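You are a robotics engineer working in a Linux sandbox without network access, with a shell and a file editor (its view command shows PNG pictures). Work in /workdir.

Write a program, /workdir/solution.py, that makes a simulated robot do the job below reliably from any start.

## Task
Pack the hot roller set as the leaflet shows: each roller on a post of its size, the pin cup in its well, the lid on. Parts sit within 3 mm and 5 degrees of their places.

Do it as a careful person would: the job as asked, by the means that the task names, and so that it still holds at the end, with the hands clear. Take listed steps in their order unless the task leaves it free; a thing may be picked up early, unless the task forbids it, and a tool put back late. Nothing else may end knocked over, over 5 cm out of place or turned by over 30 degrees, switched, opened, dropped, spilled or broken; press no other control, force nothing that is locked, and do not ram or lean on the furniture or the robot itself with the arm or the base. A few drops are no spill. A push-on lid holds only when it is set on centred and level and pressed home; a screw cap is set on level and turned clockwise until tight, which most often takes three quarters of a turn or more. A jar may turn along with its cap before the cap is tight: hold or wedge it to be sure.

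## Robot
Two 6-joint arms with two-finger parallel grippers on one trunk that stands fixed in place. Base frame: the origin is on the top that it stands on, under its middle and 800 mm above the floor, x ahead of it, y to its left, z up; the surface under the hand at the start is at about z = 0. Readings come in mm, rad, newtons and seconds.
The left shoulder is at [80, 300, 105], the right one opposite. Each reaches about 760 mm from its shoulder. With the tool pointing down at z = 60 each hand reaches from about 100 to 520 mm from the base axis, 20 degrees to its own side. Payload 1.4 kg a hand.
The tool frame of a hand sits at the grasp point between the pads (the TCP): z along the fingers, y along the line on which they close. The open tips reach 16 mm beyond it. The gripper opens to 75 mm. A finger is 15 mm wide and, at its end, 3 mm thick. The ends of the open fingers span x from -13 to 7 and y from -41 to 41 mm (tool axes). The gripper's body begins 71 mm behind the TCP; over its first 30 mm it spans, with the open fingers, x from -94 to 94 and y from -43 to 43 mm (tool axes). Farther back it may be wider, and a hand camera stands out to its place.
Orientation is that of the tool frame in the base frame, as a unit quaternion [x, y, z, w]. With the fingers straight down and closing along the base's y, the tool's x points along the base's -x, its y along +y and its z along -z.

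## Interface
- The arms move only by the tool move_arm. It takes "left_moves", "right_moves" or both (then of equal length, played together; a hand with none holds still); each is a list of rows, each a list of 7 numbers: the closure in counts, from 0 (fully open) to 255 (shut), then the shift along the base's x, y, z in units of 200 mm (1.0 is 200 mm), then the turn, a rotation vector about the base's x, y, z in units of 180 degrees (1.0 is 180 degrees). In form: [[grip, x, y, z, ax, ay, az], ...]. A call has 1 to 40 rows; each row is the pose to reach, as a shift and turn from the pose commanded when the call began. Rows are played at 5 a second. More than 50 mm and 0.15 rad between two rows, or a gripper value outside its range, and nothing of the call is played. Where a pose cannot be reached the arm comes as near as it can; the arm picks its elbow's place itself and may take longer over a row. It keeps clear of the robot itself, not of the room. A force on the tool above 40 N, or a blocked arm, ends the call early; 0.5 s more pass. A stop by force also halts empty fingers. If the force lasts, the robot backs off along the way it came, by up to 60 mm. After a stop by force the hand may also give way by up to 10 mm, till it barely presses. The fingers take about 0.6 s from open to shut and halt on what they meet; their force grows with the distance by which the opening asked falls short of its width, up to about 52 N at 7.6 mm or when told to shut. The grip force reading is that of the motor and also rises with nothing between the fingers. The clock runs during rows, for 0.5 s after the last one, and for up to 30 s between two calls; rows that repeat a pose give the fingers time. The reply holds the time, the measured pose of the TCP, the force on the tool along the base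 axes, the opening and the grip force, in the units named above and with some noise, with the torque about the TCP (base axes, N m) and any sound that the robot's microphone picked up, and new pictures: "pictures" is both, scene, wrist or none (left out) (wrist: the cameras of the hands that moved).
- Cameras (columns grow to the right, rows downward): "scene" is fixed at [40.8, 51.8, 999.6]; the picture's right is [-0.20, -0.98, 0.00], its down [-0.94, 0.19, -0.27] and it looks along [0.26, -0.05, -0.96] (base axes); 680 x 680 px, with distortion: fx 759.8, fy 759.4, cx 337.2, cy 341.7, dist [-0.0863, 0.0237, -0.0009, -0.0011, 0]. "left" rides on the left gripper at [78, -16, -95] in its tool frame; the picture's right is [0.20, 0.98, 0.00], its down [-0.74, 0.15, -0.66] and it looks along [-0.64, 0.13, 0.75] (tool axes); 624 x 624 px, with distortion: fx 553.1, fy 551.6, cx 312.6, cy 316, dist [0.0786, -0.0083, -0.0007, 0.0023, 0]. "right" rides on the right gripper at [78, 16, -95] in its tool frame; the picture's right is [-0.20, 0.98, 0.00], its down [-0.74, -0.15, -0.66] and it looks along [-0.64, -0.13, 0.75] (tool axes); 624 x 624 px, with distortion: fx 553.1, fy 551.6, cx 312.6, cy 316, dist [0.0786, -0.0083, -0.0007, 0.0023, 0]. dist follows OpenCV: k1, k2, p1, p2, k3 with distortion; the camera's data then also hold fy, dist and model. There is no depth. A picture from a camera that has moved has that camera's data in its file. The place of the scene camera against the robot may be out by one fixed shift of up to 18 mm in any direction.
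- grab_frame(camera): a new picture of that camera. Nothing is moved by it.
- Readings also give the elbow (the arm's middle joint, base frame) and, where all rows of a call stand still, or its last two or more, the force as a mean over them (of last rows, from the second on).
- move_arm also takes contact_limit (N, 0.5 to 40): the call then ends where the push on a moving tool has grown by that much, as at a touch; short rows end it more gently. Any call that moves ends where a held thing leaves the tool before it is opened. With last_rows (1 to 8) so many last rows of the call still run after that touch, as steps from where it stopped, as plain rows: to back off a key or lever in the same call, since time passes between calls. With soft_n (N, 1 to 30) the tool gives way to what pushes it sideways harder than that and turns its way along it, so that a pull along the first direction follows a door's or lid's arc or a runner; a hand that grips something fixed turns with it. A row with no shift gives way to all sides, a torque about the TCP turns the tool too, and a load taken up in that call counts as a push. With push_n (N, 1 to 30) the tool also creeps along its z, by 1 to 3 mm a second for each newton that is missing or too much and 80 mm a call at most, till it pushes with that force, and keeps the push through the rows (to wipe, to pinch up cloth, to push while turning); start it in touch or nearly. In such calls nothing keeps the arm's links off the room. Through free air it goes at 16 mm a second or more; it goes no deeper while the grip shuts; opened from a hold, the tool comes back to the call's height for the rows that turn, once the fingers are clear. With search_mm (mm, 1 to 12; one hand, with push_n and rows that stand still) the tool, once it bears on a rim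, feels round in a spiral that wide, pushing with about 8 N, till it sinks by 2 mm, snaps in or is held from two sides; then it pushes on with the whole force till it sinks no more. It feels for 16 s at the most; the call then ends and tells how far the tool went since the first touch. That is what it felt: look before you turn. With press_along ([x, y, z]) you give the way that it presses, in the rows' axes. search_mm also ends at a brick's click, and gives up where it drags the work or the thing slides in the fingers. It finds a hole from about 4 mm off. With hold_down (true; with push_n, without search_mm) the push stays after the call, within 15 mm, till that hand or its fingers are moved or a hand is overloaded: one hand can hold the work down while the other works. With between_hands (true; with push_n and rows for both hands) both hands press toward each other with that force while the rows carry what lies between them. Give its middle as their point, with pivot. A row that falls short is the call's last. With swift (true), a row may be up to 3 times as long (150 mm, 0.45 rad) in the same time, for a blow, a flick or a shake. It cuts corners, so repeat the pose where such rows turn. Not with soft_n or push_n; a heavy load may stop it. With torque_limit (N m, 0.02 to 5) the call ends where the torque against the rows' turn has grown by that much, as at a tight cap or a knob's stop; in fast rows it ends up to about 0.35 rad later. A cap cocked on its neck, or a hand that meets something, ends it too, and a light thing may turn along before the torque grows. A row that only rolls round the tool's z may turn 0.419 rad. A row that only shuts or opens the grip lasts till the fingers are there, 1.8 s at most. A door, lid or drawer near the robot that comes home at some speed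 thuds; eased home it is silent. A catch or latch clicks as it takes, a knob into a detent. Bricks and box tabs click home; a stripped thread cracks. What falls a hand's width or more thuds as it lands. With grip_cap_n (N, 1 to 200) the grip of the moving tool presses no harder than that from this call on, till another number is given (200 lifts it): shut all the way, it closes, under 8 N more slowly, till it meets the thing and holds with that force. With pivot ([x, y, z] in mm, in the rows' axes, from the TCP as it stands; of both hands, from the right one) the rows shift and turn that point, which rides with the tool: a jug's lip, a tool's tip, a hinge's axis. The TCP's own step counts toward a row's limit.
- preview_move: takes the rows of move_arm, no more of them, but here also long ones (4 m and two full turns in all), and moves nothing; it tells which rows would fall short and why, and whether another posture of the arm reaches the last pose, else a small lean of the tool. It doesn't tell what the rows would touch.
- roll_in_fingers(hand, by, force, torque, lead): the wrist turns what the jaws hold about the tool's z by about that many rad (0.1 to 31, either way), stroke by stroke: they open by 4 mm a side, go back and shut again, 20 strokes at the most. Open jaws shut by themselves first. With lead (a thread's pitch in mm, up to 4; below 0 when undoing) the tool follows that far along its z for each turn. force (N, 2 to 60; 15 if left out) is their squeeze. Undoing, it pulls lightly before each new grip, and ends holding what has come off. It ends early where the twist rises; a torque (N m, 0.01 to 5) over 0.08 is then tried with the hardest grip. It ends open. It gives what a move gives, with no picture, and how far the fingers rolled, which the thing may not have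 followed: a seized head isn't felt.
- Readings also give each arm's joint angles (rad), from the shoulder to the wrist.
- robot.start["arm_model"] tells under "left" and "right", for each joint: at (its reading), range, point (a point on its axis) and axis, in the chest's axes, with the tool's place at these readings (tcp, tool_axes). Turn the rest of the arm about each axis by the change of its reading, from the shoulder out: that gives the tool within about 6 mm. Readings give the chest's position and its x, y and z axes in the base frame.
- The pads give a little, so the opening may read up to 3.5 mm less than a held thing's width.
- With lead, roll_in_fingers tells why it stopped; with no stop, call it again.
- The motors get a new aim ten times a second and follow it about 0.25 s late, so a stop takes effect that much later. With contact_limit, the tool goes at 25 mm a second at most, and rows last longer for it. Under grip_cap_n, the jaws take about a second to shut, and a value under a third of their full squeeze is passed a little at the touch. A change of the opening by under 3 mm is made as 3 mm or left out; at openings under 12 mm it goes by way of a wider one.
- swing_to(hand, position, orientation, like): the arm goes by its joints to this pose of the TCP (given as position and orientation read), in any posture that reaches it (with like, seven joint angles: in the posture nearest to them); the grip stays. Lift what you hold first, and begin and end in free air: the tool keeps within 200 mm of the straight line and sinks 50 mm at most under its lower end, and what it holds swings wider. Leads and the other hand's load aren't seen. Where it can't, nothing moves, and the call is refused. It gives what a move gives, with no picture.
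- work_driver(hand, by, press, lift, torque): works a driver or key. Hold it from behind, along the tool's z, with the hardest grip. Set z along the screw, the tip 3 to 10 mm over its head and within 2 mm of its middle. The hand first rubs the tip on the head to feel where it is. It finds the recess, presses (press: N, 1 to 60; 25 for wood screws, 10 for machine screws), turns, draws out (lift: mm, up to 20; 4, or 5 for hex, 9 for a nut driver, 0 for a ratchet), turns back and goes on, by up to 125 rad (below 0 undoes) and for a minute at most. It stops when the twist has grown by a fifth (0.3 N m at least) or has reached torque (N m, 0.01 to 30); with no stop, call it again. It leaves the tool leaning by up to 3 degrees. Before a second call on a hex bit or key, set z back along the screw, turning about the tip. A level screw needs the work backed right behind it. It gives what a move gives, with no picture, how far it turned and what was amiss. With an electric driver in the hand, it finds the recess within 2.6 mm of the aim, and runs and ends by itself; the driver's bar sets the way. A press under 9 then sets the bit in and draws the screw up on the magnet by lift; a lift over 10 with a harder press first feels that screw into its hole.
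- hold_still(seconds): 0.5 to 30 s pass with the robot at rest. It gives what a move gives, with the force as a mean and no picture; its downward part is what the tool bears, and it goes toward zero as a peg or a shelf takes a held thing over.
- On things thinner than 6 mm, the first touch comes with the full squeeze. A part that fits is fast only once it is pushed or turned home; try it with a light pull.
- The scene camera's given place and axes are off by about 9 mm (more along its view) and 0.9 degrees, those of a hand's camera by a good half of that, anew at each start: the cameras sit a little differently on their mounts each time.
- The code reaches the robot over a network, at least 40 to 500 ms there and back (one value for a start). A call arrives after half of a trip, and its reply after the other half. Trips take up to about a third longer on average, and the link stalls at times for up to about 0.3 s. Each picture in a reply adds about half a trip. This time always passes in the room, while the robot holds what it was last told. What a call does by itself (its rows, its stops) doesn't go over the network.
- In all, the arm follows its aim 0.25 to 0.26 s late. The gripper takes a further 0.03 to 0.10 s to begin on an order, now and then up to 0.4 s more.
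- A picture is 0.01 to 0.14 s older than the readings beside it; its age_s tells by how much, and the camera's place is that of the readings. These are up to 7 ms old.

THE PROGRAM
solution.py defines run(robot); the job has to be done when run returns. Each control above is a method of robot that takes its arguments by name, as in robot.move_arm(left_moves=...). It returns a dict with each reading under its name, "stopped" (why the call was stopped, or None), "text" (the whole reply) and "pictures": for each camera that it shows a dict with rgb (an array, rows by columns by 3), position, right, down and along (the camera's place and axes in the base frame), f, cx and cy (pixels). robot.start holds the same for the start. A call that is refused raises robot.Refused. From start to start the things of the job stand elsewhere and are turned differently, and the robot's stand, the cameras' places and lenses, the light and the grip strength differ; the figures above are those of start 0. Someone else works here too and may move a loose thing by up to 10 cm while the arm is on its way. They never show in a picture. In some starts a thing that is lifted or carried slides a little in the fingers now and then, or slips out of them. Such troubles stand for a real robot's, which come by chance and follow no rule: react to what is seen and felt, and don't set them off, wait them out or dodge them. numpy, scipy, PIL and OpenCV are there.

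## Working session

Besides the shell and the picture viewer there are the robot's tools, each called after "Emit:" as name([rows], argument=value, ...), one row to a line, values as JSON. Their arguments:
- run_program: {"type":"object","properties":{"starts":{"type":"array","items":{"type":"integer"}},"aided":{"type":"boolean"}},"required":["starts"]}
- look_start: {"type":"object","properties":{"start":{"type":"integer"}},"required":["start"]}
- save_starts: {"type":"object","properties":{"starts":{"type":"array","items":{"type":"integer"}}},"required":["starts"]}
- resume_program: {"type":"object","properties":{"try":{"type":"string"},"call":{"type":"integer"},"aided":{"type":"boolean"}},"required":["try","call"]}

Start 0 reads:
time_s: 0.0
left_position: [395.9, 295.6, 112.8]
left_orientation: [0.0, 1.0, -0.004, -0.01]
left_force: [0.2, 0.3, 0.8]
left_ft_torque: [0.0, 0.0, 0.03]
left_gripper_width: 75.0
left_finger_force: 0.0
left_joint angles: [0.009, 0.442, 0.0, 1.335, 1.384, 1.564, 0.009]
left_elbow: [193.1, 299.0, 344.1]
right_position: [396.8, -295.1, 119.2]
right_orientation: [0.002, 1.0, 0.004, -0.017]
right_force: [-0.3, 0.8, -0.3]
right_ft_torque: [0.01, -0.02, -0.05]
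right_gripper_width: 75.0
right_finger_force: 0.0
right_joint angles: [0.009, 0.461, 0.0, 1.285, 1.429, 1.562, 0.012]
right_elbow: [197.0, -299.1, 340.9]
chest position: [0.1, -0.0, 105.0]
chest axes: [[1.0, 0.0, 0.0], [0.0, 1.0, 0.0], [0.0, 0.0, 1.0]]
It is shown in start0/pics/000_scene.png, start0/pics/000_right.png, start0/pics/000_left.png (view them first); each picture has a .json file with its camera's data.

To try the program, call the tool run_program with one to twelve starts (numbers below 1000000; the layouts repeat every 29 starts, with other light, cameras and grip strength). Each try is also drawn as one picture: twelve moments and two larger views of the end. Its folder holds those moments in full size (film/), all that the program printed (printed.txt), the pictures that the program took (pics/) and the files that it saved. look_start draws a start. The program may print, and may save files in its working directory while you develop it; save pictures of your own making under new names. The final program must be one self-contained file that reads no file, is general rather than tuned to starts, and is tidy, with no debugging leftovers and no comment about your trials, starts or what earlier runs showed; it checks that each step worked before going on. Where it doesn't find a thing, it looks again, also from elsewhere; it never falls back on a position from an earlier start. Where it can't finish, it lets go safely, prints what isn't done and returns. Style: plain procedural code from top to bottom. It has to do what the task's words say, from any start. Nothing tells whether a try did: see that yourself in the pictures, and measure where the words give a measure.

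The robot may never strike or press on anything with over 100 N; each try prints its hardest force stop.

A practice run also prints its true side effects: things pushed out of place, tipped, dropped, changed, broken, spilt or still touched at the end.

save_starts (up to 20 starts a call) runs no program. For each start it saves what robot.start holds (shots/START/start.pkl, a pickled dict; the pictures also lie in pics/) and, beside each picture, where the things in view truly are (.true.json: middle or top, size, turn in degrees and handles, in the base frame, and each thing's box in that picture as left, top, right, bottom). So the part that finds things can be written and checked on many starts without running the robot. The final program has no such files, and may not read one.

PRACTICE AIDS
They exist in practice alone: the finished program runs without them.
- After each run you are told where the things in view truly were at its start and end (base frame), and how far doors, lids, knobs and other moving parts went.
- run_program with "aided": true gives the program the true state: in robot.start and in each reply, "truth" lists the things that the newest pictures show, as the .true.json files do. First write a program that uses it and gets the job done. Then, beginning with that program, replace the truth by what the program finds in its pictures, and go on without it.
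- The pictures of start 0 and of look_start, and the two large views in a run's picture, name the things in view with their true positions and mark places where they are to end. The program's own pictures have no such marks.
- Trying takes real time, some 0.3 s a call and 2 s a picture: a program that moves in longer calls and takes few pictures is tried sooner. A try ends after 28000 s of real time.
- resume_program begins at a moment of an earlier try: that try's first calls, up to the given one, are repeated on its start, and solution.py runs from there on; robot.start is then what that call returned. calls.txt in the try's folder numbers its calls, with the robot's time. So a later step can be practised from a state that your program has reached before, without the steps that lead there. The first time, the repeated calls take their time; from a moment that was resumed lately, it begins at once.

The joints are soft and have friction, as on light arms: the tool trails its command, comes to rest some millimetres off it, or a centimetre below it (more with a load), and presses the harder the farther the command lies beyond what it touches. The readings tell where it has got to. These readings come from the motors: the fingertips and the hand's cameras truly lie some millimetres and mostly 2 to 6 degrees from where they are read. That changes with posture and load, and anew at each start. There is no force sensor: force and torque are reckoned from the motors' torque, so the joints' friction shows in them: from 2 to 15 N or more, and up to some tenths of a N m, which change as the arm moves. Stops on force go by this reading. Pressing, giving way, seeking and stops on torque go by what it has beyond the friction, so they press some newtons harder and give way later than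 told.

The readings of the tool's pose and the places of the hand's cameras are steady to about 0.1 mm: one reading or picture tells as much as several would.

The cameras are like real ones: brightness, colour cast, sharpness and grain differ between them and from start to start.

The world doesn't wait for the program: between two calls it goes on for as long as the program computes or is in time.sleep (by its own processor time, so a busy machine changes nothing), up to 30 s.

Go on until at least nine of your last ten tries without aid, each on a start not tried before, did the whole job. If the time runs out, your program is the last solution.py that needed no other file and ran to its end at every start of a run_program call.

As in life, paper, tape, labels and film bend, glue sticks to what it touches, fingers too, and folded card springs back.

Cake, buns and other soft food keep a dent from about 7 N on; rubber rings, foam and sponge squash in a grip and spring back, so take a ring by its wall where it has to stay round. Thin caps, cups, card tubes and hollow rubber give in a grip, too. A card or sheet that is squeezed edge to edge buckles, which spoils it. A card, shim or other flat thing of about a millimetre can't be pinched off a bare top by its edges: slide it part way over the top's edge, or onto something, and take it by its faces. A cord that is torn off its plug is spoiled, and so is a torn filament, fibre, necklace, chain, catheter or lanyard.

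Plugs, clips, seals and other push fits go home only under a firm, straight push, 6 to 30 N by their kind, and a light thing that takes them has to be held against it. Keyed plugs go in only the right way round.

```bash
cd /workdir; ls -laR . | head -50; cat start0/pics/*.json; nproc; free -g; python3 -c "import cv2, scipy, numpy, sys; print(cv2.__version__, scipy.__version__, numpy.__version__, sys.version)"; pip list 2>/dev/null
```

```text
.:
total 16
drwxr-xr-x  4 agent agent 4096 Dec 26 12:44 .
drwxr-xr-x 22 root  root  4096 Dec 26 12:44 ..
drwxr-xr-x  2 agent agent 4096 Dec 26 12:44 pics
drwxr-xr-x  3 agent agent 4096 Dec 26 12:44 start0

./pics:
total 8
drwxr-xr-x 2 agent agent 4096 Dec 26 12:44 .
drwxr-xr-x 4 agent agent 4096 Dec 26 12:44 ..

./start0:
total 12
drwxr-xr-x 3 agent agent 4096 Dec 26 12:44 .
drwxr-xr-x 4 agent agent 4096 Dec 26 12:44 ..
drwxr-xr-x 2 agent agent 4096 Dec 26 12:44 pics

./start0/pics:
total 1568
drwxr-xr-x 2 agent agent   4096 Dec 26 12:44 .
drwxr-xr-x 3 agent agent   4096 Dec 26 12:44 ..
-rw-r--r-- 1 agent agent    274 Jan  1  1970 000_left.json
-rw-r--r-- 1 agent agent 449007 Jan  1  1970 000_left.png
-rw-r--r-- 1 agent agent    276 Jan  1  1970 000_right.json
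-rw-r--r-- 1 agent agent 448443 Jan  1  1970 000_right.png
-rw-r--r-- 1 agent agent    273 Jan  1  1970 000_scene.json
-rw-r--r-- 1 agent agent 680988 Jan  1  1970 000_scene.png
{"position": [320.1, 280.4, 209.6], "right": [-0.2045, 0.9788, -0.0027], "down": [0.7509, 0.1587, 0.641], "along": [0.6279, 0.1291, -0.7675], "f": 553.1, "cx": 312.6, "cy": 316.0, "fy": 551.6, "dist": [0.0786, -0.0083, -0.0007, 0.0023, 0], "model": "radial", "age_s": 0.023}{"position": [322.7, -279.1, 216.4], "right": [0.2057, 0.9786, 0.0009], "down": [0.7593, -0.1602, 0.6307], "along": [0.6174, -0.1291, -0.7759], "f": 553.1, "cx": 312.6, "cy": 316.0, "fy": 551.6, "dist": [0.0786, -0.0083, -0.0007, 0.0023, 0], "model": "radial", "age_s": 0.036}{"position": [40.8, 51.8, 999.6], "right": [-0.1961, -0.9806, 0.0], "down": [-0.9448, 0.189, -0.2677], "along": [0.2625, -0.0525, -0.9635], "f": 759.8, "cx": 337.2, "cy": 341.7, "fy": 759.4, "dist": [-0.0863, 0.0237, -0.0009, -0.0011, 0], "model": "radial", "age_s": 0.085}2
               total        used        free      shared  buff/cache   available
Mem:               3           0           3           0           0           3
Swap:              0           0           0
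4.12.0 1.16.1 2.3.5 3.13.15 (main, Aug  5 2026, 12:25:43) [GCC 15.3.0]
```

View /workdir/start0/pics/000_scene.png

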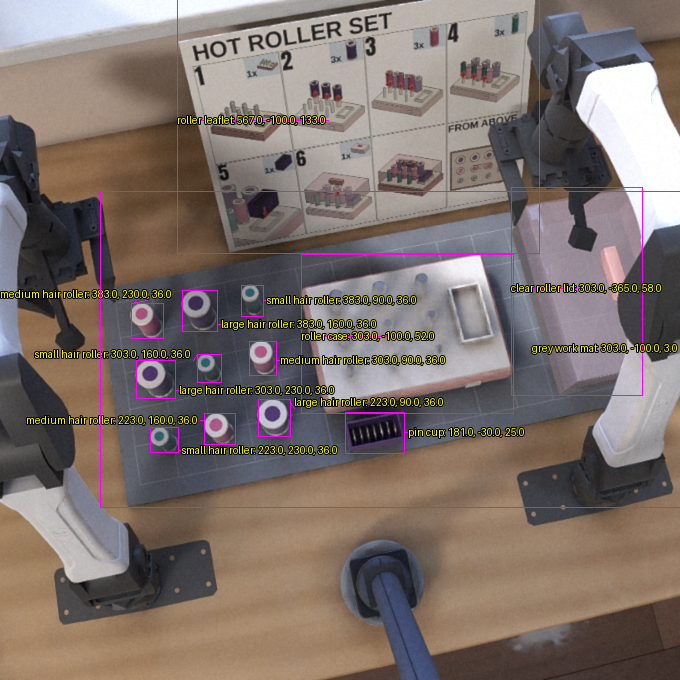

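View /workdir/start0/pics/000_right.png

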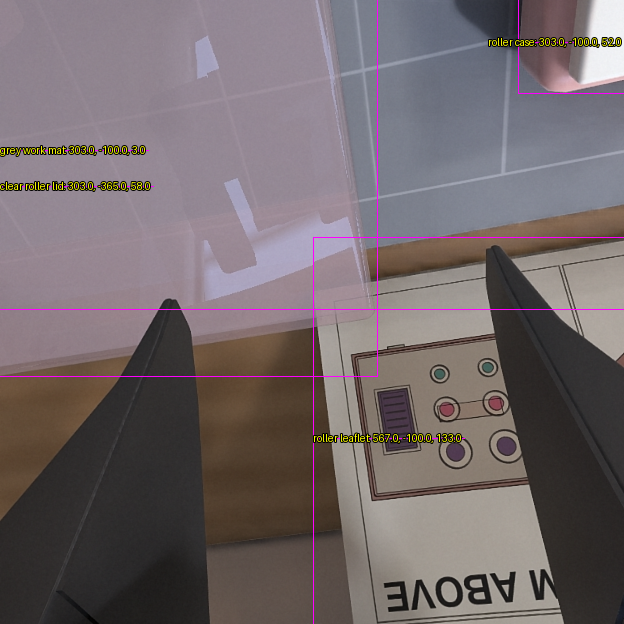

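View /workdir/start0/pics/000_left.png

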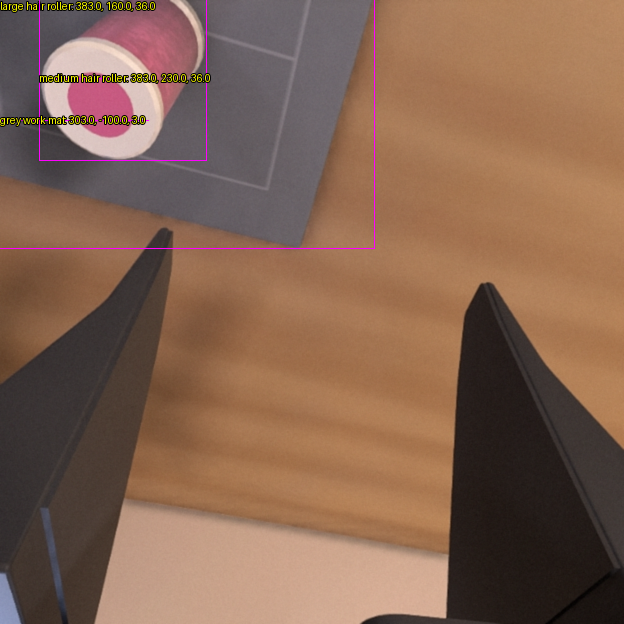

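Emit:
save_starts(starts=[0,1,2,3,4,5,6,7,8,9,10,11,12,13,14,15,16,17,18,19])

```text
shots/0: start.pkl, pics/000_scene.true.json, pics/000_right.true.json, pics/000_left.true.json
shots/1: start.pkl, pics/000_scene.true.json, pics/000_right.true.json, pics/000_left.true.json
shots/2: start.pkl, pics/000_scene.true.json, pics/000_right.true.json, pics/000_left.true.json
shots/3: start.pkl, pics/000_scene.true.json, pics/000_right.true.json, pics/000_left.true.json
shots/4: start.pkl, pics/000_scene.true.json, pics/000_right.true.json, pics/000_left.true.json
shots/5: start.pkl, pics/000_scene.true.json, pics/000_right.true.json, pics/000_left.true.json
shots/6: start.pkl, pics/000_scene.true.json, pics/000_right.true.json, pics/000_left.true.json
shots/7: start.pkl, pics/000_scene.true.json, pics/000_right.true.json, pics/000_left.true.json
shots/8: start.pkl, pics/000_scene.true.json, pics/000_right.true.json, pics/000_left.true.json
shots/9: start.pkl, pics/000_scene.true.json, pics/000_right.true.json, pics/000_left.true.json
shots/10: start.pkl, pics/000_scene.true.json, pics/000_right.true.json, pics/000_left.true.json
shots/11: start.pkl, pics/000_scene.true.json, pics/000_right.true.json, pics/000_left.true.json
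shots/12: start.pkl, pics/000_scene.true.json, pics/000_right.true.json, pics/000_left.true.json
shots/13: start.pkl, pics/000_scene.true.json, pics/000_right.true.json, pics/000_left.true.json
shots/14: start.pkl, pics/000_scene.true.json, pics/000_right.true.json, pics/000_left.true.json
shots/15: start.pkl, pics/000_scene.true.json, pics/000_right.true.json, pics/000_left.true.json
shots/16: start.pkl, pics/000_scene.true.json, pics/000_right.true.json, pics/000_left.true.json
shots/17: start.pkl, pics/000_scene.true.json, pics/000_right.true.json, pics/000_left.true.json
shots/18: start.pkl, pics/000_scene.true.json, pics/000_right.true.json, pics/000_left.true.json
shots/19: start.pkl, pics/000_scene.true.json, pics/000_right.true.json, pics/000_left.true.json
```

Emit:
save_starts(starts=[20,21,22,23,24,25,26,27,28,29,30,31,32,33,34,35,36,37,38,39])

```text
shots/20: start.pkl, pics/000_scene.true.json, pics/000_right.true.json, pics/000_left.true.json
shots/21: start.pkl, pics/000_scene.true.json, pics/000_right.true.json, pics/000_left.true.json
shots/22: start.pkl, pics/000_scene.true.json, pics/000_right.true.json, pics/000_left.true.json
shots/23: start.pkl, pics/000_scene.true.json, pics/000_right.true.json, pics/000_left.true.json
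shots/24: start.pkl, pics/000_scene.true.json, pics/000_right.true.json, pics/000_left.true.json
shots/25: start.pkl, pics/000_scene.true.json, pics/000_right.true.json, pics/000_left.true.json
shots/26: start.pkl, pics/000_scene.true.json, pics/000_right.true.json, pics/000_left.true.json
shots/27: start.pkl, pics/000_scene.true.json, pics/000_right.true.json, pics/000_left.true.json
shots/28: start.pkl, pics/000_scene.true.json, pics/000_right.true.json, pics/000_left.true.json
shots/29: start.pkl, pics/000_scene.true.json, pics/000_right.true.json, pics/000_left.true.json
shots/30: start.pkl, pics/000_scene.true.json, pics/000_right.true.json, pics/000_left.true.json
shots/31: start.pkl, pics/000_scene.true.json, pics/000_right.true.json, pics/000_left.true.json
shots/32: start.pkl, pics/000_scene.true.json, pics/000_right.true.json, pics/000_left.true.json
shots/33: start.pkl, pics/000_scene.true.json, pics/000_right.true.json, pics/000_left.true.json
shots/34: start.pkl, pics/000_scene.true.json, pics/000_right.true.json, pics/000_left.true.json
shots/35: start.pkl, pics/000_scene.true.json, pics/000_right.true.json, pics/000_left.true.json
shots/36: start.pkl, pics/000_scene.true.json, pics/000_right.true.json, pics/000_left.true.json
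shots/37: start.pkl, pics/000_scene.true.json, pics/000_right.true.json, pics/000_left.true.json
shots/38: start.pkl, pics/000_scene.true.json, pics/000_right.true.json, pics/000_left.true.json
shots/39: start.pkl, pics/000_scene.true.json, pics/000_right.true.json, pics/000_left.true.json
```

```bash
cd /workdir; ls shots/0 shots/0/pics; cat shots/0/pics/000_scene.true.json; echo; python3 -c "
import pickle
s=pickle.load(open('shots/0/start.pkl','rb'))
for k,v in s.items():
    if k=='pictures':
        for c,p in v.items(): print(c,{a:(b if a!='rgb' else b.shape) for a,b in p.items()})
    else: print(k,repr(v))
"
```

```text
shots/0:
pics
start.pkl

shots/0/pics:
000_left.json
000_left.png
000_left.true.json
000_right.json
000_right.png
000_right.true.json
000_scene.json
000_scene.png
000_scene.true.json
{"time_s": 0.0, "things": [{"name": "roller case", "centre": [303.0, -100.0, 52.0], "size": [250.0, 170.0, 94.0], "yaw": -90.0, "tilt": 0, "foot_top_z": [5.0, 99.0], "box": [301, 254, 513, 413]}, {"name": "large hair roller", "centre": [223.0, 90.0, 36.0], "size": [36.0, 36.0, 62.0], "yaw": -90.0, "tilt": 0, "foot_top_z": [5.0, 67.0], "box": [258, 399, 290, 436]}, {"name": "large hair roller", "centre": [303.0, 230.0, 36.0], "size": [36.0, 36.0, 62.0], "yaw": -90.0, "tilt": 0, "foot_top_z": [5.0, 67.0], "box": [136, 360, 175, 398]}, {"name": "large hair roller", "centre": [383.0, 160.0, 36.0], "size": [36.0, 36.0, 62.0], "yaw": -90.0, "tilt": 0, "foot_top_z": [5.0, 67.0], "box": [182, 290, 217, 331]}, {"name": "medium hair roller", "centre": [223.0, 160.0, 36.0], "size": [29.0, 29.0, 62.0], "yaw": -90.0, "tilt": 0, "foot_top_z": [5.0, 67.0], "box": [204, 413, 235, 444]}, {"name": "medium hair roller", "centre": [303.0, 90.0, 36.0], "size": [29.0, 29.0, 62.0], "yaw":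 -90.0, "tilt": 0, "foot_top_z": [5.0, 67.0], "box": [249, 341, 276, 375]}, {"name": "medium hair roller", "centre": [383.0, 230.0, 36.0], "size": [29.0, 29.0, 62.0], "yaw": -90.0, "tilt": 0, "foot_top_z": [5.0, 67.0], "box": [131, 303, 163, 338]}, {"name": "small hair roller", "centre": [223.0, 230.0, 36.0], "size": [22.0, 22.0, 62.0], "yaw": -90.0, "tilt": 0, "foot_top_z": [5.0, 67.0], "box": [150, 427, 178, 452]}, {"name": "small hair roller", "centre": [383.0, 90.0, 36.0], "size": [22.0, 22.0, 62.0], "yaw": -90.0, "tilt": 0, "foot_top_z": [5.0, 67.0], "box": [241, 285, 263, 316]}, {"name": "small hair roller", "centre": [303.0, 160.0, 36.0], "size": [22.0, 22.0, 62.0], "yaw": -90.0, "tilt": 0, "foot_top_z": [5.0, 67.0], "box": [197, 354, 221, 382]}, {"name": "pin cup", "centre": [181.0, -30.0, 25.0], "size": [34.0, 68.0, 40.0], "yaw": -180.0, "tilt": 0, "foot_top_z": [5.0, 45.0], "box": [345, 412, 404, 453]}, {"name": "clear roller lid", "centre": [303.0, -365.0, 58.0], "size": [245.0, 165.0, 106.0], "yaw": -180.0, "tilt": 0, "foot_top_z": [5.0, 111.0], "box": [511, 187, 642, 395]}, {"name": "grey work mat", "centre": [303.0, -100.0, 3.0], "size": [790.0, 300.0, 5.0], "yaw": -90.0, "tilt": 0, "foot_top_z": [0.0, 5.0], "box": [100, 191, 687, 507]}, {"name": "roller leaflet", "centre": [567.0, -100.0, 133.0], "size": [420.0, 193.0, 265.0], "yaw": -90.0, "tilt": 0, "foot_top_z": [0.0, 265.0], "box": [177, -9, 539, 253]}]}
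stopped None
text 'time_s: 0.0\nleft_position: [395.9, 295.6, 112.8]\nleft_orientation: [0.0, 1.0, -0.004, -0.01]\nleft_force: [0.2, 0.3, 0.8]\nleft_ft_torque: [0.0, 0.0, 0.03]\nleft_gripper_width: 75.0\nleft_finger_force: 0.0\nleft_joint angles: [0.009, 0.442, 0.0, 1.335, 1.384, 1.564, 0.009]\nleft_elbow: [193.1, 299.0, 344.1]\nright_position: [396.8, -295.1, 119.2]\nright_orientation: [0.002, 1.0, 0.004, -0.017]\nright_force: [-0.3, 0.8, -0.3]\nright_ft_torque: [0.01, -0.02, -0.05]\nright_gripper_width: 75.0\nright_finger_force: 0.0\nright_joint angles: [0.009, 0.461, 0.0, 1.285, 1.429, 1.562, 0.012]\nright_elbow: [197.0, -299.1, 340.9]\nchest position: [0.1, -0.0, 105.0]\nchest axes: [[1.0, 0.0, 0.0], [0.0, 1.0, 0.0], [0.0, 0.0, 1.0]]'
time_s 0.0
left_position [395.9, 295.6, 112.8]
left_orientation [0.0, 1.0, -0.004, -0.01]
left_force [0.2, 0.3, 0.8]
left_ft_torque [0.0, 0.0, 0.03]
left_gripper_width 75.0
left_finger_force 0.0
left_joint angles [0.009, 0.442, 0.0, 1.335, 1.384, 1.564, 0.009]
left_elbow [193.1, 299.0, 344.1]
right_position [396.8, -295.1, 119.2]
right_orientation [0.002, 1.0, 0.004, -0.017]
right_force [-0.3, 0.8, -0.3]
right_ft_torque [0.01, -0.02, -0.05]
right_gripper_width 75.0
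right_finger_force 0.0
right_joint angles [0.009, 0.461, 0.0, 1.285, 1.429, 1.562, 0.012]
right_elbow [197.0, -299.1, 340.9]
chest position [0.1, -0.0, 105.0]
chest axes [[1.0, 0.0, 0.0], [0.0, 1.0, 0.0], [0.0, 0.0, 1.0]]
scene {'position': array([ 40.8,  51.8, 999.6]), 'right': array([-0.1961, -0.9806,  0.    ]), 'down': array([-0.9448,  0.189 , -0.2677]), 'along': array([ 0.2625, -0.0525, -0.9635]), 'f': 759.8, 'cx': 337.2, 'cy': 341.7, 'fy': 759.4, 'dist': array([-0.0863,  0.0237, -0.0009, -0.0011,  0.    ]), 'model': 'radial', 'age_s': 0.085, 'rgb': (680, 680, 3)}
right {'position': array([ 322.7, -279.1,  216.4]), 'right': array([2.057e-01, 9.786e-01, 9.000e-04]), 'down': array([ 0.7593, -0.1602,  0.6307]), 'along': array([ 0.6174, -0.1291, -0.7759]), 'f': 553.1, 'cx': 312.6, 'cy': 316.0, 'fy': 551.6, 'dist': array([ 0.0786, -0.0083, -0.0007,  0.0023,  0.    ]), 'model': 'radial', 'age_s': 0.036, 'rgb': (624, 624, 3)}
left {'position': array([320.1, 280.4, 209.6]), 'right': array([-0.2045,  0.9788, -0.0027]), 'down': array([0.7509, 0.1587, 0.641 ]), 'along': array([ 0.6279,  0.1291, -0.7675]), 'f': 553.1, 'cx': 312.6, 'cy': 316.0, 'fy': 551.6, 'dist': array([ 0.0786, -0.0083, -0.0007,  0.0023,  0.    ]), 'model': 'radial', 'age_s': 0.023, 'rgb': (624, 624, 3)}
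arm_model {'left': {'at': [0.0082, 0.44227, 0.0, 1.33553, 1.3844, 1.56399, 0.0089], 'range': [[-2.58309, 3.01942], [-1.53589, 2.05949], [0.0, 0.0], [0.03491, 3.05433], [-1.53589, 1.53589], [0.03491, 3.10669], [-2.05949, 2.05949]], 'point': [[60.0, 300.0, -40.9], [80.0, 299.8, 0.0], [80.0, 299.8, 0.0], [193.0, 298.9, 238.6], [445.1, 296.8, 247.0], [483.1, 296.5, 172.2], [442.8, 296.6, 137.7]], 'axis': [[0.0, 0.0, -1.0], [0.0082, 1.0, 0.0], [0.0, 0.0, 0.0], [0.0082, 1.0, 0.0], [0.0082, 1.0, 0.0], [0.9998, -0.0082, -0.0206], [0.0207, 0.0067, 0.9998]], 'slides': [False, False, False, False, False, False, False], 'tcp': [396.1, 295.7, 7.7], 'tool_axes': [[-0.9998, -0.0007, 0.0207], [-0.0009, 1.0, -0.0067], [-0.0207, -0.0067, -0.9998]]}, 'right': {'at': [0.00873, 0.46094, 0.0, 1.28491, 1.4296, 1.56242, 0.01222], 'range': [[-2.58309, 3.01942], [-1.53589, 2.05949], [0.0, 0.0], [0.03491, 3.05433], [-1.53589, 1.53589], [0.03491, 3.10669], [-2.05949, 2.05949]], 'point': [[60.0, -300.0, -40.9], [80.0, -299.8, 0.0], [80.0, -299.8, 0.0], [197.4, -298.8, 236.5], [449.1, -296.6, 252.9], [486.1, -296.3, 177.6], [445.4, -296.4, 143.7]], 'axis': [[0.0, 0.0, 1.0], [-0.0087, 1.0, 0.0], [0.0, 0.0, 0.0], [-0.0087, 1.0, 0.0], [-0.0087, 1.0, 0.0], [-0.9994, -0.0087, 0.0339], [-0.0339, 0.0081, -0.9994]], 'slides': [False, False, False, False, False, False, False], 'tcp': [397.0, -295.1, 14.3], 'tool_axes': [[-0.9994, 0.0036, 0.034], [0.0038, 1.0, 0.0079], [-0.0339, 0.0081, -0.9994]]}}
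```

```bash
cd /workdir; python3 -c "
import json,pickle
for i in range(40):
    t=json.load(open(f'shots/{i}/pics/000_scene.true.json'))['things']
    s=pickle.load(open(f'shots/{i}/start.pkl','rb'))
    print(i, 'L',s['left_position'],'R',s['right_position'],'cam',s['pictures']['scene']['position'],s['pictures']['scene']['along'],s['pictures']['scene']['right'],s['pictures']['scene']['f'], s['chest position'])
    for x in t:
        if 'hair roller' in x['name']: continue
        print('    ',x['name'],x['centre'],x['size'],x['yaw'],x['tilt'])
    print('    ',[(x['name'][0],int(x['centre'][0]),int(x['centre'][1]),int(x['centre'][2]),int(x['size'][0]),int(x['size'][2])) for x in t if 'hair roller' in x['name']])
" | head -130
python3 -c "
from PIL import Image
for k in range(4):
    W=Image.new('RGB',(680*3,680*2))
    for j in range(6):
        W.paste(Image.open(f'shots/{k*6+j}/pics/000_scene.png'),((j%3)*680,(j//3)*680))
    W.save(f'/tmp/m{k}.png')
"
```

```text
0 L [395.9, 295.6, 112.8] R [396.8, -295.1, 119.2] cam [ 40.8  51.8 999.6] [ 0.2625 -0.0525 -0.9635] [-0.1961 -0.9806  0.    ] 759.8 [0.1, -0.0, 105.0]
     roller case [303.0, -100.0, 52.0] [250.0, 170.0, 94.0] -90.0 0
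     pin cup [181.0, -30.0, 25.0] [34.0, 68.0, 40.0] -180.0 0
     clear roller lid [303.0, -365.0, 58.0] [245.0, 165.0, 106.0] -180.0 0
     grey work mat [303.0, -100.0, 3.0] [790.0, 300.0, 5.0] -90.0 0
     roller leaflet [567.0, -100.0, 133.0] [420.0, 193.0, 265.0] -90.0 0
     [('l', 223, 90, 36, 36, 62), ('l', 303, 230, 36, 36, 62), ('l', 383, 160, 36, 36, 62), ('m', 223, 160, 36, 29, 62), ('m', 303, 90, 36, 29, 62), ('m', 383, 230, 36, 29, 62), ('s', 223, 230, 36, 22, 62), ('s', 383, 90, 36, 22, 62), ('s', 303, 160, 36, 22, 62)]
1 L [397.0, 295.4, 112.8] R [396.4, -294.8, 119.7] cam [-148.3  -11.6 1354. ] [ 0.2996 -0.0423 -0.9531] [-0.1396 -0.9902  0.    ] 825.0 [0.0, -0.1, 105.0]
     roller case [303.0, -150.0, 52.0] [250.0, 170.0, 94.0] -90.0 0
     pin cup [123.0, -81.0, 22.0] [34.0, 68.0, 40.0] 25.0 10
     clear roller lid [303.0, -415.0, 58.0] [245.0, 165.0, 106.0] -180.0 0
     grey work mat [303.0, -150.0, 3.0] [790.0, 300.0, 5.0] -90.0 0
     roller leaflet [567.0, -150.0, 133.0] [420.0, 193.0, 265.0] -90.0 0Traceback (most recent call last):
  File "<string>", line 9, in <module>
    print('    ',x['name'],x['centre'],x['size'],x['yaw'],x['tilt'])
                                       ~^^^^^^^^
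KeyError: 'size'
```

View /tmp/m0.png

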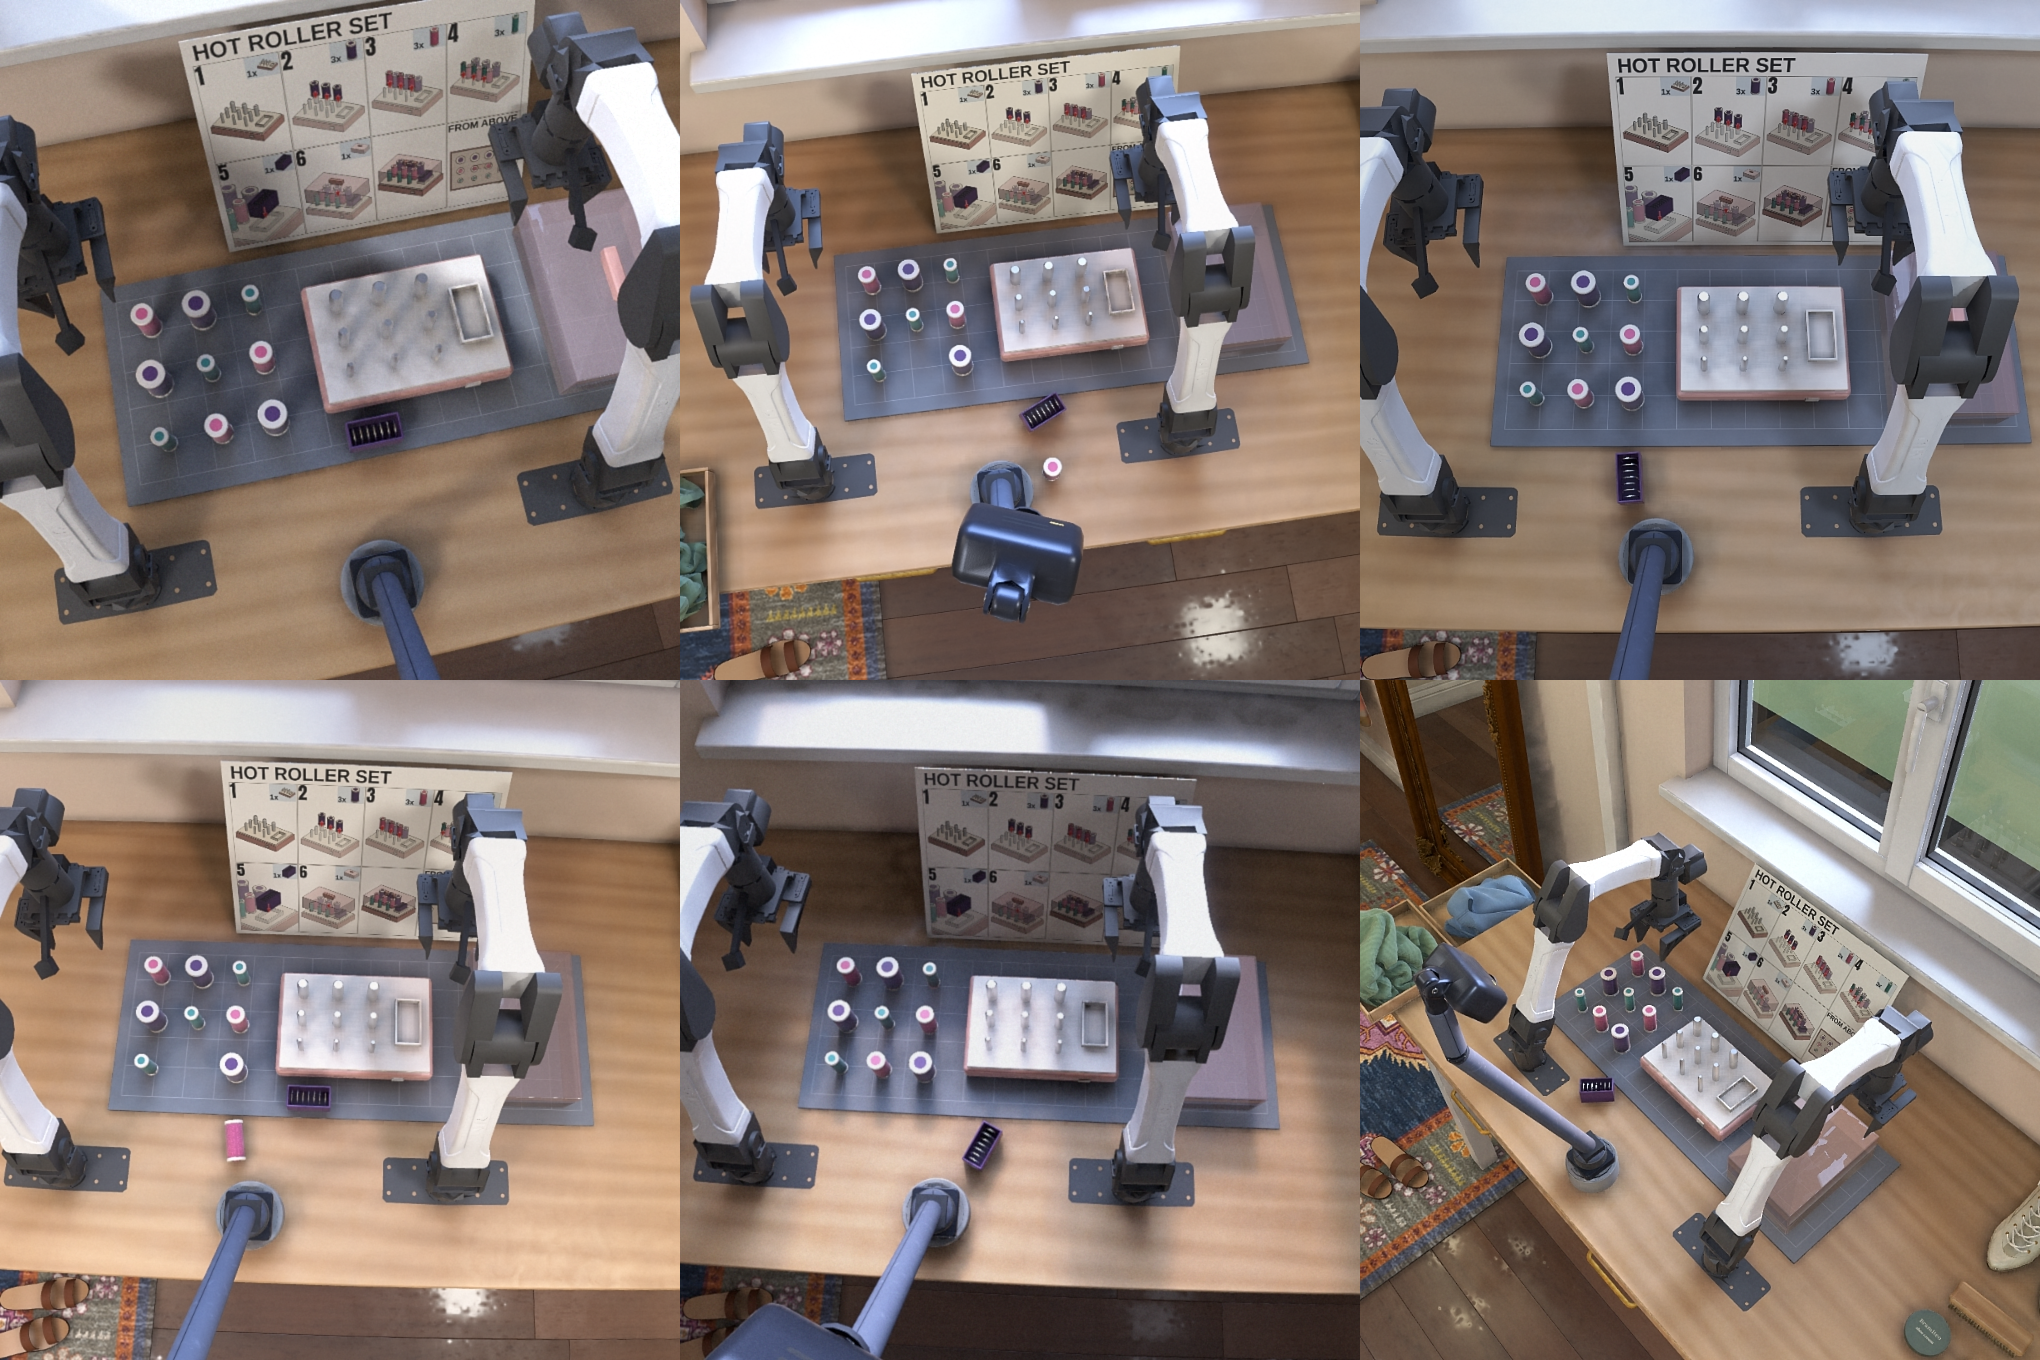

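```bash
cd /workdir; python3 -c "
import json,pickle
for i in range(40):
    t=json.load(open(f'shots/{i}/pics/000_scene.true.json'))['things']
    s=pickle.load(open(f'shots/{i}/start.pkl','rb'))
    p=s['pictures']['scene']
    print(i,'cam',p['position'],p['along'].round(2),p['f'],p['rgb'].shape[:2], s['pictures']['left']['f'],s['pictures']['left']['rgb'].shape[:2])
    case=[x for x in t if x['name']=='roller case'][0]
    out=[]
    for x in t:
        if 'size' not in x: 
            out.append(str(x)); continue
        if 'hair roller' in x['name']:
            d=(x['centre'][0]-case['centre'][0],x['centre'][1]-case['centre'][1])
            if d[0] in(-80,0,80) and d[1] in (190,260,330) and x['tilt']==0: continue
        if x['name'] in('grey work mat','roller leaflet'): continue
        out.append(f\"{x['name']} {[int(v) for v in x['centre']]} {x['yaw']} {x['tilt']}\")
    print('    ',' | '.join(out), sum('hair roller' in x['name'] for x in t))
" | cut -c1-420
```

```text
0 cam [ 40.8  51.8 999.6] [ 0.26 -0.05 -0.96] 759.8 (680, 680) 553.1 (624, 624)
     roller case [303, -100, 52] -90.0 0 | pin cup [181, -30, 25] -180.0 0 | clear roller lid [303, -365, 58] -180.0 0 9
1 cam [-148.3  -11.6 1354. ] [ 0.3  -0.04 -0.95] 825.0 (680, 680) 553.1 (624, 624)
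     roller case [303, -150, 52] -90.0 0 | medium hair roller [27, -84, 31] 168.0 0 | pin cup [123, -81, 22] 25.0 10 | clear roller lid [303, -415, 58] -180.0 0 | {'name': 'second bench drawer', 'centre': [108.0, -308.0, -127.0], 'handles': [[-100.0, -307.0, -110.0]], 'moves': 'slides', 'axis': [-1.0, 0.0, 0.0], 'now': 0.0, 'shut_open': [0.0, 340.0], 'box': [466, 530, 547, 545]} | {'name': 'first bench drawer', 'cent
2 cam [ -17.3  -59.3 1011.2] [ 0.31 -0.   -0.95] 691.7 (680, 680) 553.1 (624, 624)
     roller case [303, -150, 52] -90.0 0 | pin cup [106, 39, 20] -86.0 0 | clear roller lid [303, -415, 58] -180.0 0 9
3 cam [  11.6 -113.1 1018. ] [ 0.29  0.01 -0.96] 624.8 (680, 680) 553.1 (624, 624)
     roller case [303, -150, 52] -90.0 0 | medium hair roller [111, 34, 14] -82.0 90 | pin cup [181, -80, 25] -180.0 0 | clear roller lid [303, -415, 58] -180.0 0 9
4 cam [ -25.2 -116.3 1010.3] [ 0.32  0.01 -0.95] 629.4 (680, 680) 553.1 (624, 624)
     roller case [303, -150, 52] -90.0 0 | pin cup [104, -63, 20] -116.0 0 | clear roller lid [303, -415, 58] -180.0 0 9
5 cam [-344.8 -688.2 1463.7] [ 0.41  0.45 -0.8 ] 825.0 (680, 680) 553.1 (624, 624)
     roller case [303, 0, 52] -90.0 0 | pin cup [112, 131, 20] 51.0 0 | clear roller lid [303, -265, 58] -180.0 0 | {'name': 'boot lace end', 'centre': [544.0, -611.0, 181.0], 'corners': [[545.0, -625.0, 234.0], [544.0, -607.0, 197.0], [544.0, -607.0, 205.0], [545.0, -625.0, 234.0]], 'top_z': 234.0, 'box': [677, 491, 685, 505]} | {'name': 'first bench drawer', 'centre': [108.0, 347.0, -127.0], 'handles': [[-100.0, 34
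6 cam [ 68.3 -41.1 992.5] [ 0.24  0.08 -0.97] 663.4 (680, 680) 553.1 (624, 624)
     roller case [303, -50, 52] -90.0 0 | medium hair roller [95, 11, 31] 25.0 0 | pin cup [94, 105, 20] 155.0 0 | clear roller lid [303, -315, 58] -180.0 0 9
7 cam [ 67.7 181.1 988.6] [ 0.21 -0.23 -0.95] 767.4 (680, 680) 553.1 (624, 624)
     roller case [303, -150, 52] -90.0 0 | pin cup [181, -80, 25] -180.0 0 | clear roller lid [303, -415, 58] -180.0 0 9
8 cam [-117.9 -120.1 1030.9] [ 0.37  0.06 -0.93] 563.5 (680, 680) 553.1 (624, 624)
     roller case [303, -150, 52] -90.0 0 | small hair roller [159, 224, 36] -75.0 0 | pin cup [118, -20, 23] 115.0 4 | clear roller lid [303, -415, 58] 180.0 0 | {'name': 'second bench drawer', 'centre': [108.0, -308.0, -127.0], 'handles': [[-100.0, -307.0, -110.0]], 'moves': 'slides', 'axis': [-1.0, 0.0, 0.0], 'now': 0.0, 'shut_open': [0.0, 340.0], 'box': [413, 575, 489, 591]} | {'name': 'blue shorts', 'centre': [27
9 cam [  53.  -290.4  950.1] [ 0.3   0.34 -0.89] 603.2 (680, 680) 553.1 (624, 624)
     roller case [303, -50, 52] -90.0 0 | pin cup [181, 20, 25] -180.0 0 | clear roller lid [303, -315, 58] -180.0 0 9
10 cam [-111.  -717.6 1008.8] [ 0.33  0.64 -0.69] 825.0 (680, 680) 553.1 (624, 624)
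     roller case [303, 50, 52] -90.0 0 | pin cup [52, 133, 20] -172.0 0 | clear roller lid [303, -215, 58] -180.0 0 | {'name': 'first bench drawer', 'centre': [108.0, 397.0, -127.0], 'handles': [[-100.0, 398.0, -110.0]], 'moves': 'slides', 'axis': [-1.0, 0.0, 0.0], 'now': 0.0, 'shut_open': [0.0, 340.0], 'box': [41, 379, 62, 430]} | {'name': 'second bench drawer', 'centre': [108.0, -108.0, -127.0], 'handles': [[-100.0
11 cam [-126.1  368.6  808.1] [ 0.46 -0.47 -0.75] 748.8 (680, 680) 553.1 (624, 624)
     roller case [303, -150, 52] -90.0 0 | medium hair roller [114, -37, 31] -152.0 0 | pin cup [181, -80, 25] -180.0 0 | clear roller lid [303, -415, 58] -180.0 0 | {'name': 'second bench drawer', 'centre': [108.0, -308.0, -127.0], 'handles': [[-100.0, -307.0, -110.0]], 'moves': 'slides', 'axis': [-1.0, 0.0, 0.0], 'now': 0.0, 'shut_open': [0.0, 340.0], 'box': [644, 468, 687, 527]} 9
12 cam [-121.8  322.5  848.7] [ 0.45 -0.42 -0.79] 756.0 (680, 680) 553.1 (624, 624)
     roller case [303, -150, 52] -90.0 0 | medium hair roller [70, -90, 31] 125.0 0 | pin cup [181, -80, 25] -180.0 0 | clear roller lid [303, -415, 58] -180.0 0 | {'name': 'second bench drawer', 'centre': [108.0, -308.0, -127.0], 'handles': [[-100.0, -307.0, -110.0]], 'moves': 'slides', 'axis': [-1.0, 0.0, 0.0], 'now': 0.0, 'shut_open': [0.0, 340.0], 'box': [651, 528, 681, 555]} 9
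13 cam [ 78.7 -73.9 994.6] [ 0.23  0.14 -0.96] 627.9 (680, 680) 553.1 (624, 624)
     roller case [303, 0, 52] -90.0 0 | pin cup [181, 70, 25] -180.0 0 | clear roller lid [303, -265, 58] -180.0 0 | polish lid [230, -640, 15] -90.0 0 | polish tin [230, -640, 8] -90.0 0 9
14 cam [ -15.6 -142.  1012.3] [ 0.32  0.03 -0.95] 631.0 (680, 680) 553.1 (624, 624)
     roller case [303, -150, 52] -90.0 0 | pin cup [95, -37, 20] -162.0 0 | clear roller lid [303, -415, 58] -180.0 0 9
15 cam [ -36.1 -111.1 1007.4] [ 0.34  0.01 -0.94] 632.0 (680, 680) 553.1 (624, 624)
     roller case [303, -150, 52] -90.0 0 | medium hair roller [112, 67, 31] 166.0 0 | pin cup [117, -59, 23] 123.0 4 | clear roller lid [303, -415, 58] 180.0 0 9
16 cam [ 20.9  52.9 978.4] [ 0.28 -0.06 -0.96] 720.9 (680, 680) 553.1 (624, 624)
     roller case [303, -50, 52] -90.0 0 | medium hair roller [72, 50, 31] 132.0 0 | pin cup [181, 20, 25] -180.0 0 | clear roller lid [303, -315, 58] -180.0 0 9
17 cam [-177.5  -39.8 1324.8] [ 0.34 -0.03 -0.94] 825.0 (680, 680) 553.1 (624, 624)
     roller case [303, -150, 52] -90.0 0 | pin cup [90, -35, 20] 26.0 0 | clear roller lid [303, -415, 58] -180.0 0 | {'name': 'second bench drawer', 'centre': [108.0, -308.0, -127.0], 'handles': [[-100.0, -307.0, -110.0]], 'moves': 'slides', 'axis': [-1.0, 0.0, 0.0], 'now': 0.0, 'shut_open': [0.0, 340.0], 'box': [436, 570, 521, 584]} | {'name': 'first bench drawer', 'centre': [108.0, 197.0, -127.0], 'handles': [[-10
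18 cam [-170.3   49.  1325.9] [ 0.33 -0.11 -0.94] 825.0 (680, 680) 553.1 (624, 624)
     roller case [305, -161, 52] -90.0 0 | medium hair roller [76, 52, 31] 142.0 0 | pin cup [112, -23, 20] 37.0 0 | clear roller lid [305, -426, 58] 180.0 0 | {'name': 'second bench drawer', 'centre': [108.0, -308.0, -127.0], 'handles': [[-100.0, -307.0, -110.0]], 'moves': 'slides', 'axis': [-1.0, 0.0, 0.0], 'now': 0.0, 'shut_open': [0.0, 340.0], 'box': [479, 512, 557, 541]} | {'name': 'first bench drawer', 'centre'
19 cam [ 39.3 -83.1 987. ] [ 0.3   0.19 -0.94] 592.0 (680, 680) 553.1 (624, 624)
     roller case [303, 50, 52] -90.0 0 | medium hair roller [45, 155, 31] -122.0 0 | pin cup [119, 118, 23] 80.0 4 | clear roller lid [303, -215, 58] 180.0 0 | polish lid [230, -590, 15] -90.0 0 | polish tin [230, -590, 8] -90.0 0 9
20 cam [ -57.4  -90.7 1000.5] [ 0.36  0.02 -0.93] 706.1 (680, 680) 553.1 (624, 624)
     roller case [303, -150, 52] -90.0 0 | pin cup [181, -80, 25] -180.0 0 | clear roller lid [303, -415, 58] -180.0 0 | {'name': 'second bench drawer', 'centre': [108.0, -308.0, -127.0], 'handles': [[-100.0, -307.0, -110.0]], 'moves': 'slides', 'axis': [-1.0, 0.0, 0.0], 'now': 0.0, 'shut_open': [0.0, 340.0], 'box': [455, 665, 536, 673]} 9
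21 cam [  21.5  -53.9 1024.8] [ 0.25 -0.02 -0.97] 619.6 (680, 680) 553.1 (624, 624)
     roller case [303, -150, 52] -90.0 0 | medium hair roller [84, 16, 31] 15.0 0 | pin cup [181, -80, 25] -180.0 0 | clear roller lid [303, -415, 58] -180.0 0 | {'name': 'blue shorts', 'centre': [271.0, 675.0, -71.0], 'corners': [[405.0, 660.0, -97.0], [333.0, 793.0, -94.0], [150.0, 710.0, -103.0], [296.0, 554.0, -103.0]], 'top_z': 19.0, 'own_corners': [[262.0, 623.0, -103.0], [379.0, 628.0, -103.0], [393.0, 736.0, 
22 cam [-49.1  14.2 974.2] [ 0.36 -0.02 -0.93] 789.7 (680, 680) 553.1 (624, 624)
     roller case [303, -100, 52] -90.0 0 | medium hair roller [84, 27, 31] 126.0 0 | pin cup [181, -30, 25] -180.0 0 | clear roller lid [303, -365, 58] -180.0 0 | {'name': 'first bench drawer', 'centre': [108.0, 247.0, -127.0], 'handles': [[-100.0, 248.0, -110.0]], 'moves': 'slides', 'axis': [-1.0, 0.0, 0.0], 'now': 0.0, 'shut_open': [0.0, 340.0], 'box': [122, 686, 198, 692]} | {'name': 'second bench drawer', 'centre
23 cam [  79.4 -227.5  948.1] [ 0.18  0.32 -0.93] 711.8 (680, 680) 553.1 (624, 624)
     roller case [303, 50, 52] -90.0 0 | pin cup [74, 131, 20] -165.0 0 | clear roller lid [303, -215, 58] -180.0 0 9
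24 cam [  61.6 -113.6 1006. ] [ 0.27  0.22 -0.94] 611.6 (680, 680) 553.1 (624, 624)
     roller case [303, 50, 52] -90.0 0 | medium hair roller [-5, 161, 31] -59.0 0 | pin cup [181, 120, 25] -180.0 0 | clear roller lid [303, -215, 58] -180.0 0 | polish lid [230, -590, 15] -90.0 0 | polish tin [230, -590, 8] -90.0 0 9
25 cam [  -5.1  -12.1 1007.2] [ 0.29 -0.04 -0.96] 666.7 (680, 680) 553.1 (624, 624)
     roller case [303, -150, 52] -90.0 0 | pin cup [90, -65, 20] -38.0 0 | clear roller lid [303, -415, 58] -180.0 0 9
26 cam [ 82.8 -36.9 993.9] [ 0.23  0.11 -0.97] 621.0 (680, 680) 553.1 (624, 624)
     roller case [303, 0, 52] -90.0 0 | pin cup [105, 113, 20] -9.0 0 | clear roller lid [303, -265, 58] -180.0 0 9
27 cam [  -1.9 -142.2 1018.3] [ 0.3   0.03 -0.95] 629.6 (680, 680) 553.1 (624, 624)
     roller case [303, -150, 52] -90.0 0 | medium hair roller [108, -87, 31] 29.0 0 | pin cup [119, 75, 23] 76.0 4 | clear roller lid [303, -415, 58] 180.0 0 9
28 cam [  72.7 -157.7  967.4] [ 0.21  0.24 -0.95] 612.6 (680, 680) 553.1 (624, 624)
     roller case [303, 50, 52] -90.0 0 | pin cup [119, 184, 23] 129.0 4 | clear roller lid [303, -215, 58] -180.0 0 | polish lid [230, -590, 15] -90.0 0 | polish tin [230, -590, 8] -90.0 0 9
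29 cam [ -42.9 -164.2  977.4] [ 0.37  0.19 -0.91] 716.3 (680, 680) 553.1 (624, 624)
     roller case [303, -100, 52] -90.0 0 | pin cup [181, -30, 25] -180.0 0 | clear roller lid [303, -365, 58] -180.0 0 | {'name': 'first bench drawer', 'centre': [108.0, 247.0, -127.0], 'handles': [[-100.0, 248.0, -110.0]], 'moves': 'slides', 'axis': [-1.0, 0.0, 0.0], 'now': 0.0, 'shut_open': [0.0, 340.0], 'box': [41, 538, 107, 577]} 9
30 cam [ -34.7 -160.6 1024.2] [ 0.31  0.04 -0.95] 634.1 (680, 680) 553.1 (624, 624)
     roller case [303, -150, 52] -90.0 0 | medium hair roller [27, -84, 31] 168.0 0 | pin cup [123, -81, 22] 25.0 10 | clear roller lid [303, -415, 58] -180.0 0 9
31 cam [-165.    80.5 1316.6] [ 0.32 -0.12 -0.94] 825.0 (680, 680) 553.1 (624, 624)
     roller case [303, -150, 52] -90.0 0 | pin cup [106, 39, 20] -86.0 0 | clear roller lid [303, -415, 58] -180.0 0 | {'name': 'second bench drawer', 'centre': [108.0, -308.0, -127.0], 'handles': [[-100.0, -307.0, -110.0]], 'moves': 'slides', 'axis': [-1.0, 0.0, 0.0], 'now': 0.0, 'shut_open': [0.0, 340.0], 'box': [526, 499, 591, 529]} | {'name': 'first bench drawer', 'centre': [108.0, 197.0, -127.0], 'handles': [[-1
32 cam [-39.2 -17.7 996.5] [ 0.33 -0.04 -0.94] 669.4 (680, 680) 553.1 (624, 624)
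     roller case [303, -150, 52] -90.0 0 | medium hair roller [111, 34, 14] -82.0 90 | pin cup [181, -80, 25] -180.0 0 | clear roller lid [303, -415, 58] -180.0 0 9
33 cam [-82.5 -77.1 987.6] [ 0.38  0.01 -0.93] 700.2 (680, 680) 553.1 (624, 624)
     roller case [303, -150, 52] -90.0 0 | pin cup [104, -63, 20] -116.0 0 | clear roller lid [303, -415, 58] -180.0 0 | {'name': 'second bench drawer', 'centre': [108.0, -308.0, -127.0], 'handles': [[-100.0, -307.0, -110.0]], 'moves': 'slides', 'axis': [-1.0, 0.0, 0.0], 'now': 0.0, 'shut_open': [0.0, 340.0], 'box': [450, 639, 540, 644]} 9
34 cam [  90.9 -242.7  956.2] [ 0.21  0.36 -0.91] 703.8 (680, 680) 553.1 (624, 624)
     roller case [303, 0, 52] -90.0 0 | pin cup [112, 131, 20] 51.0 0 | clear roller lid [303, -265, 58] -180.0 0 9
35 cam [-369.1  939.6 1237.1] [ 0.41 -0.58 -0.7 ] 825.0 (680, 680) 553.1 (624, 624)
     roller case [303, -50, 52] -90.0 0 | medium hair roller [95, 11, 31] 25.0 0 | pin cup [94, 105, 20] 155.0 0 | clear roller lid [303, -315, 58] -180.0 0 | {'name': 'first bench drawer', 'centre': [108.0, 297.0, -127.0], 'handles': [[-100.0, 298.0, -110.0]], 'moves': 'slides', 'axis': [-1.0, 0.0, 0.0], 'now': 0.0, 'shut_open': [0.0, 340.0], 'box': [387, 586, 439, 653]} | {'name': 'second bench drawer', 'centre': [
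36 cam [ -40.1 -177.7 1001. ] [ 0.36  0.07 -0.93] 615.0 (680, 680) 553.1 (624, 624)
     roller case [303, -150, 52] -90.0 0 | pin cup [181, -80, 25] -180.0 0 | clear roller lid [303, -415, 58] -180.0 0 9
37 cam [  56.8  -85.7 1077.3] [ 0.14 -0.   -0.99] 623.8 (680, 680) 553.1 (624, 624)
     roller case [303, -150, 52] -90.0 0 | small hair roller [159, 224, 36] -75.0 0 | pin cup [118, -20, 23] 115.0 4 | clear roller lid [303, -415, 58] 180.0 0 9
38 cam [  3.  -61.  972.6] [ 0.32  0.11 -0.94] 663.3 (680, 680) 553.1 (624, 624)
     roller case [303, -50, 52] -90.0 0 | pin cup [181, 20, 25] -180.0 0 | clear roller lid [303, -315, 58] -180.0 0 9
39 cam [ -34.5 -129.9  950.6] [ 0.3   0.26 -0.92] 697.6 (680, 680) 553.1 (624, 624)
     roller case [303, 50, 52] -90.0 0 | pin cup [52, 133, 20] -172.0 0 | clear roller lid [303, -215, 58] -180.0 0 9
```

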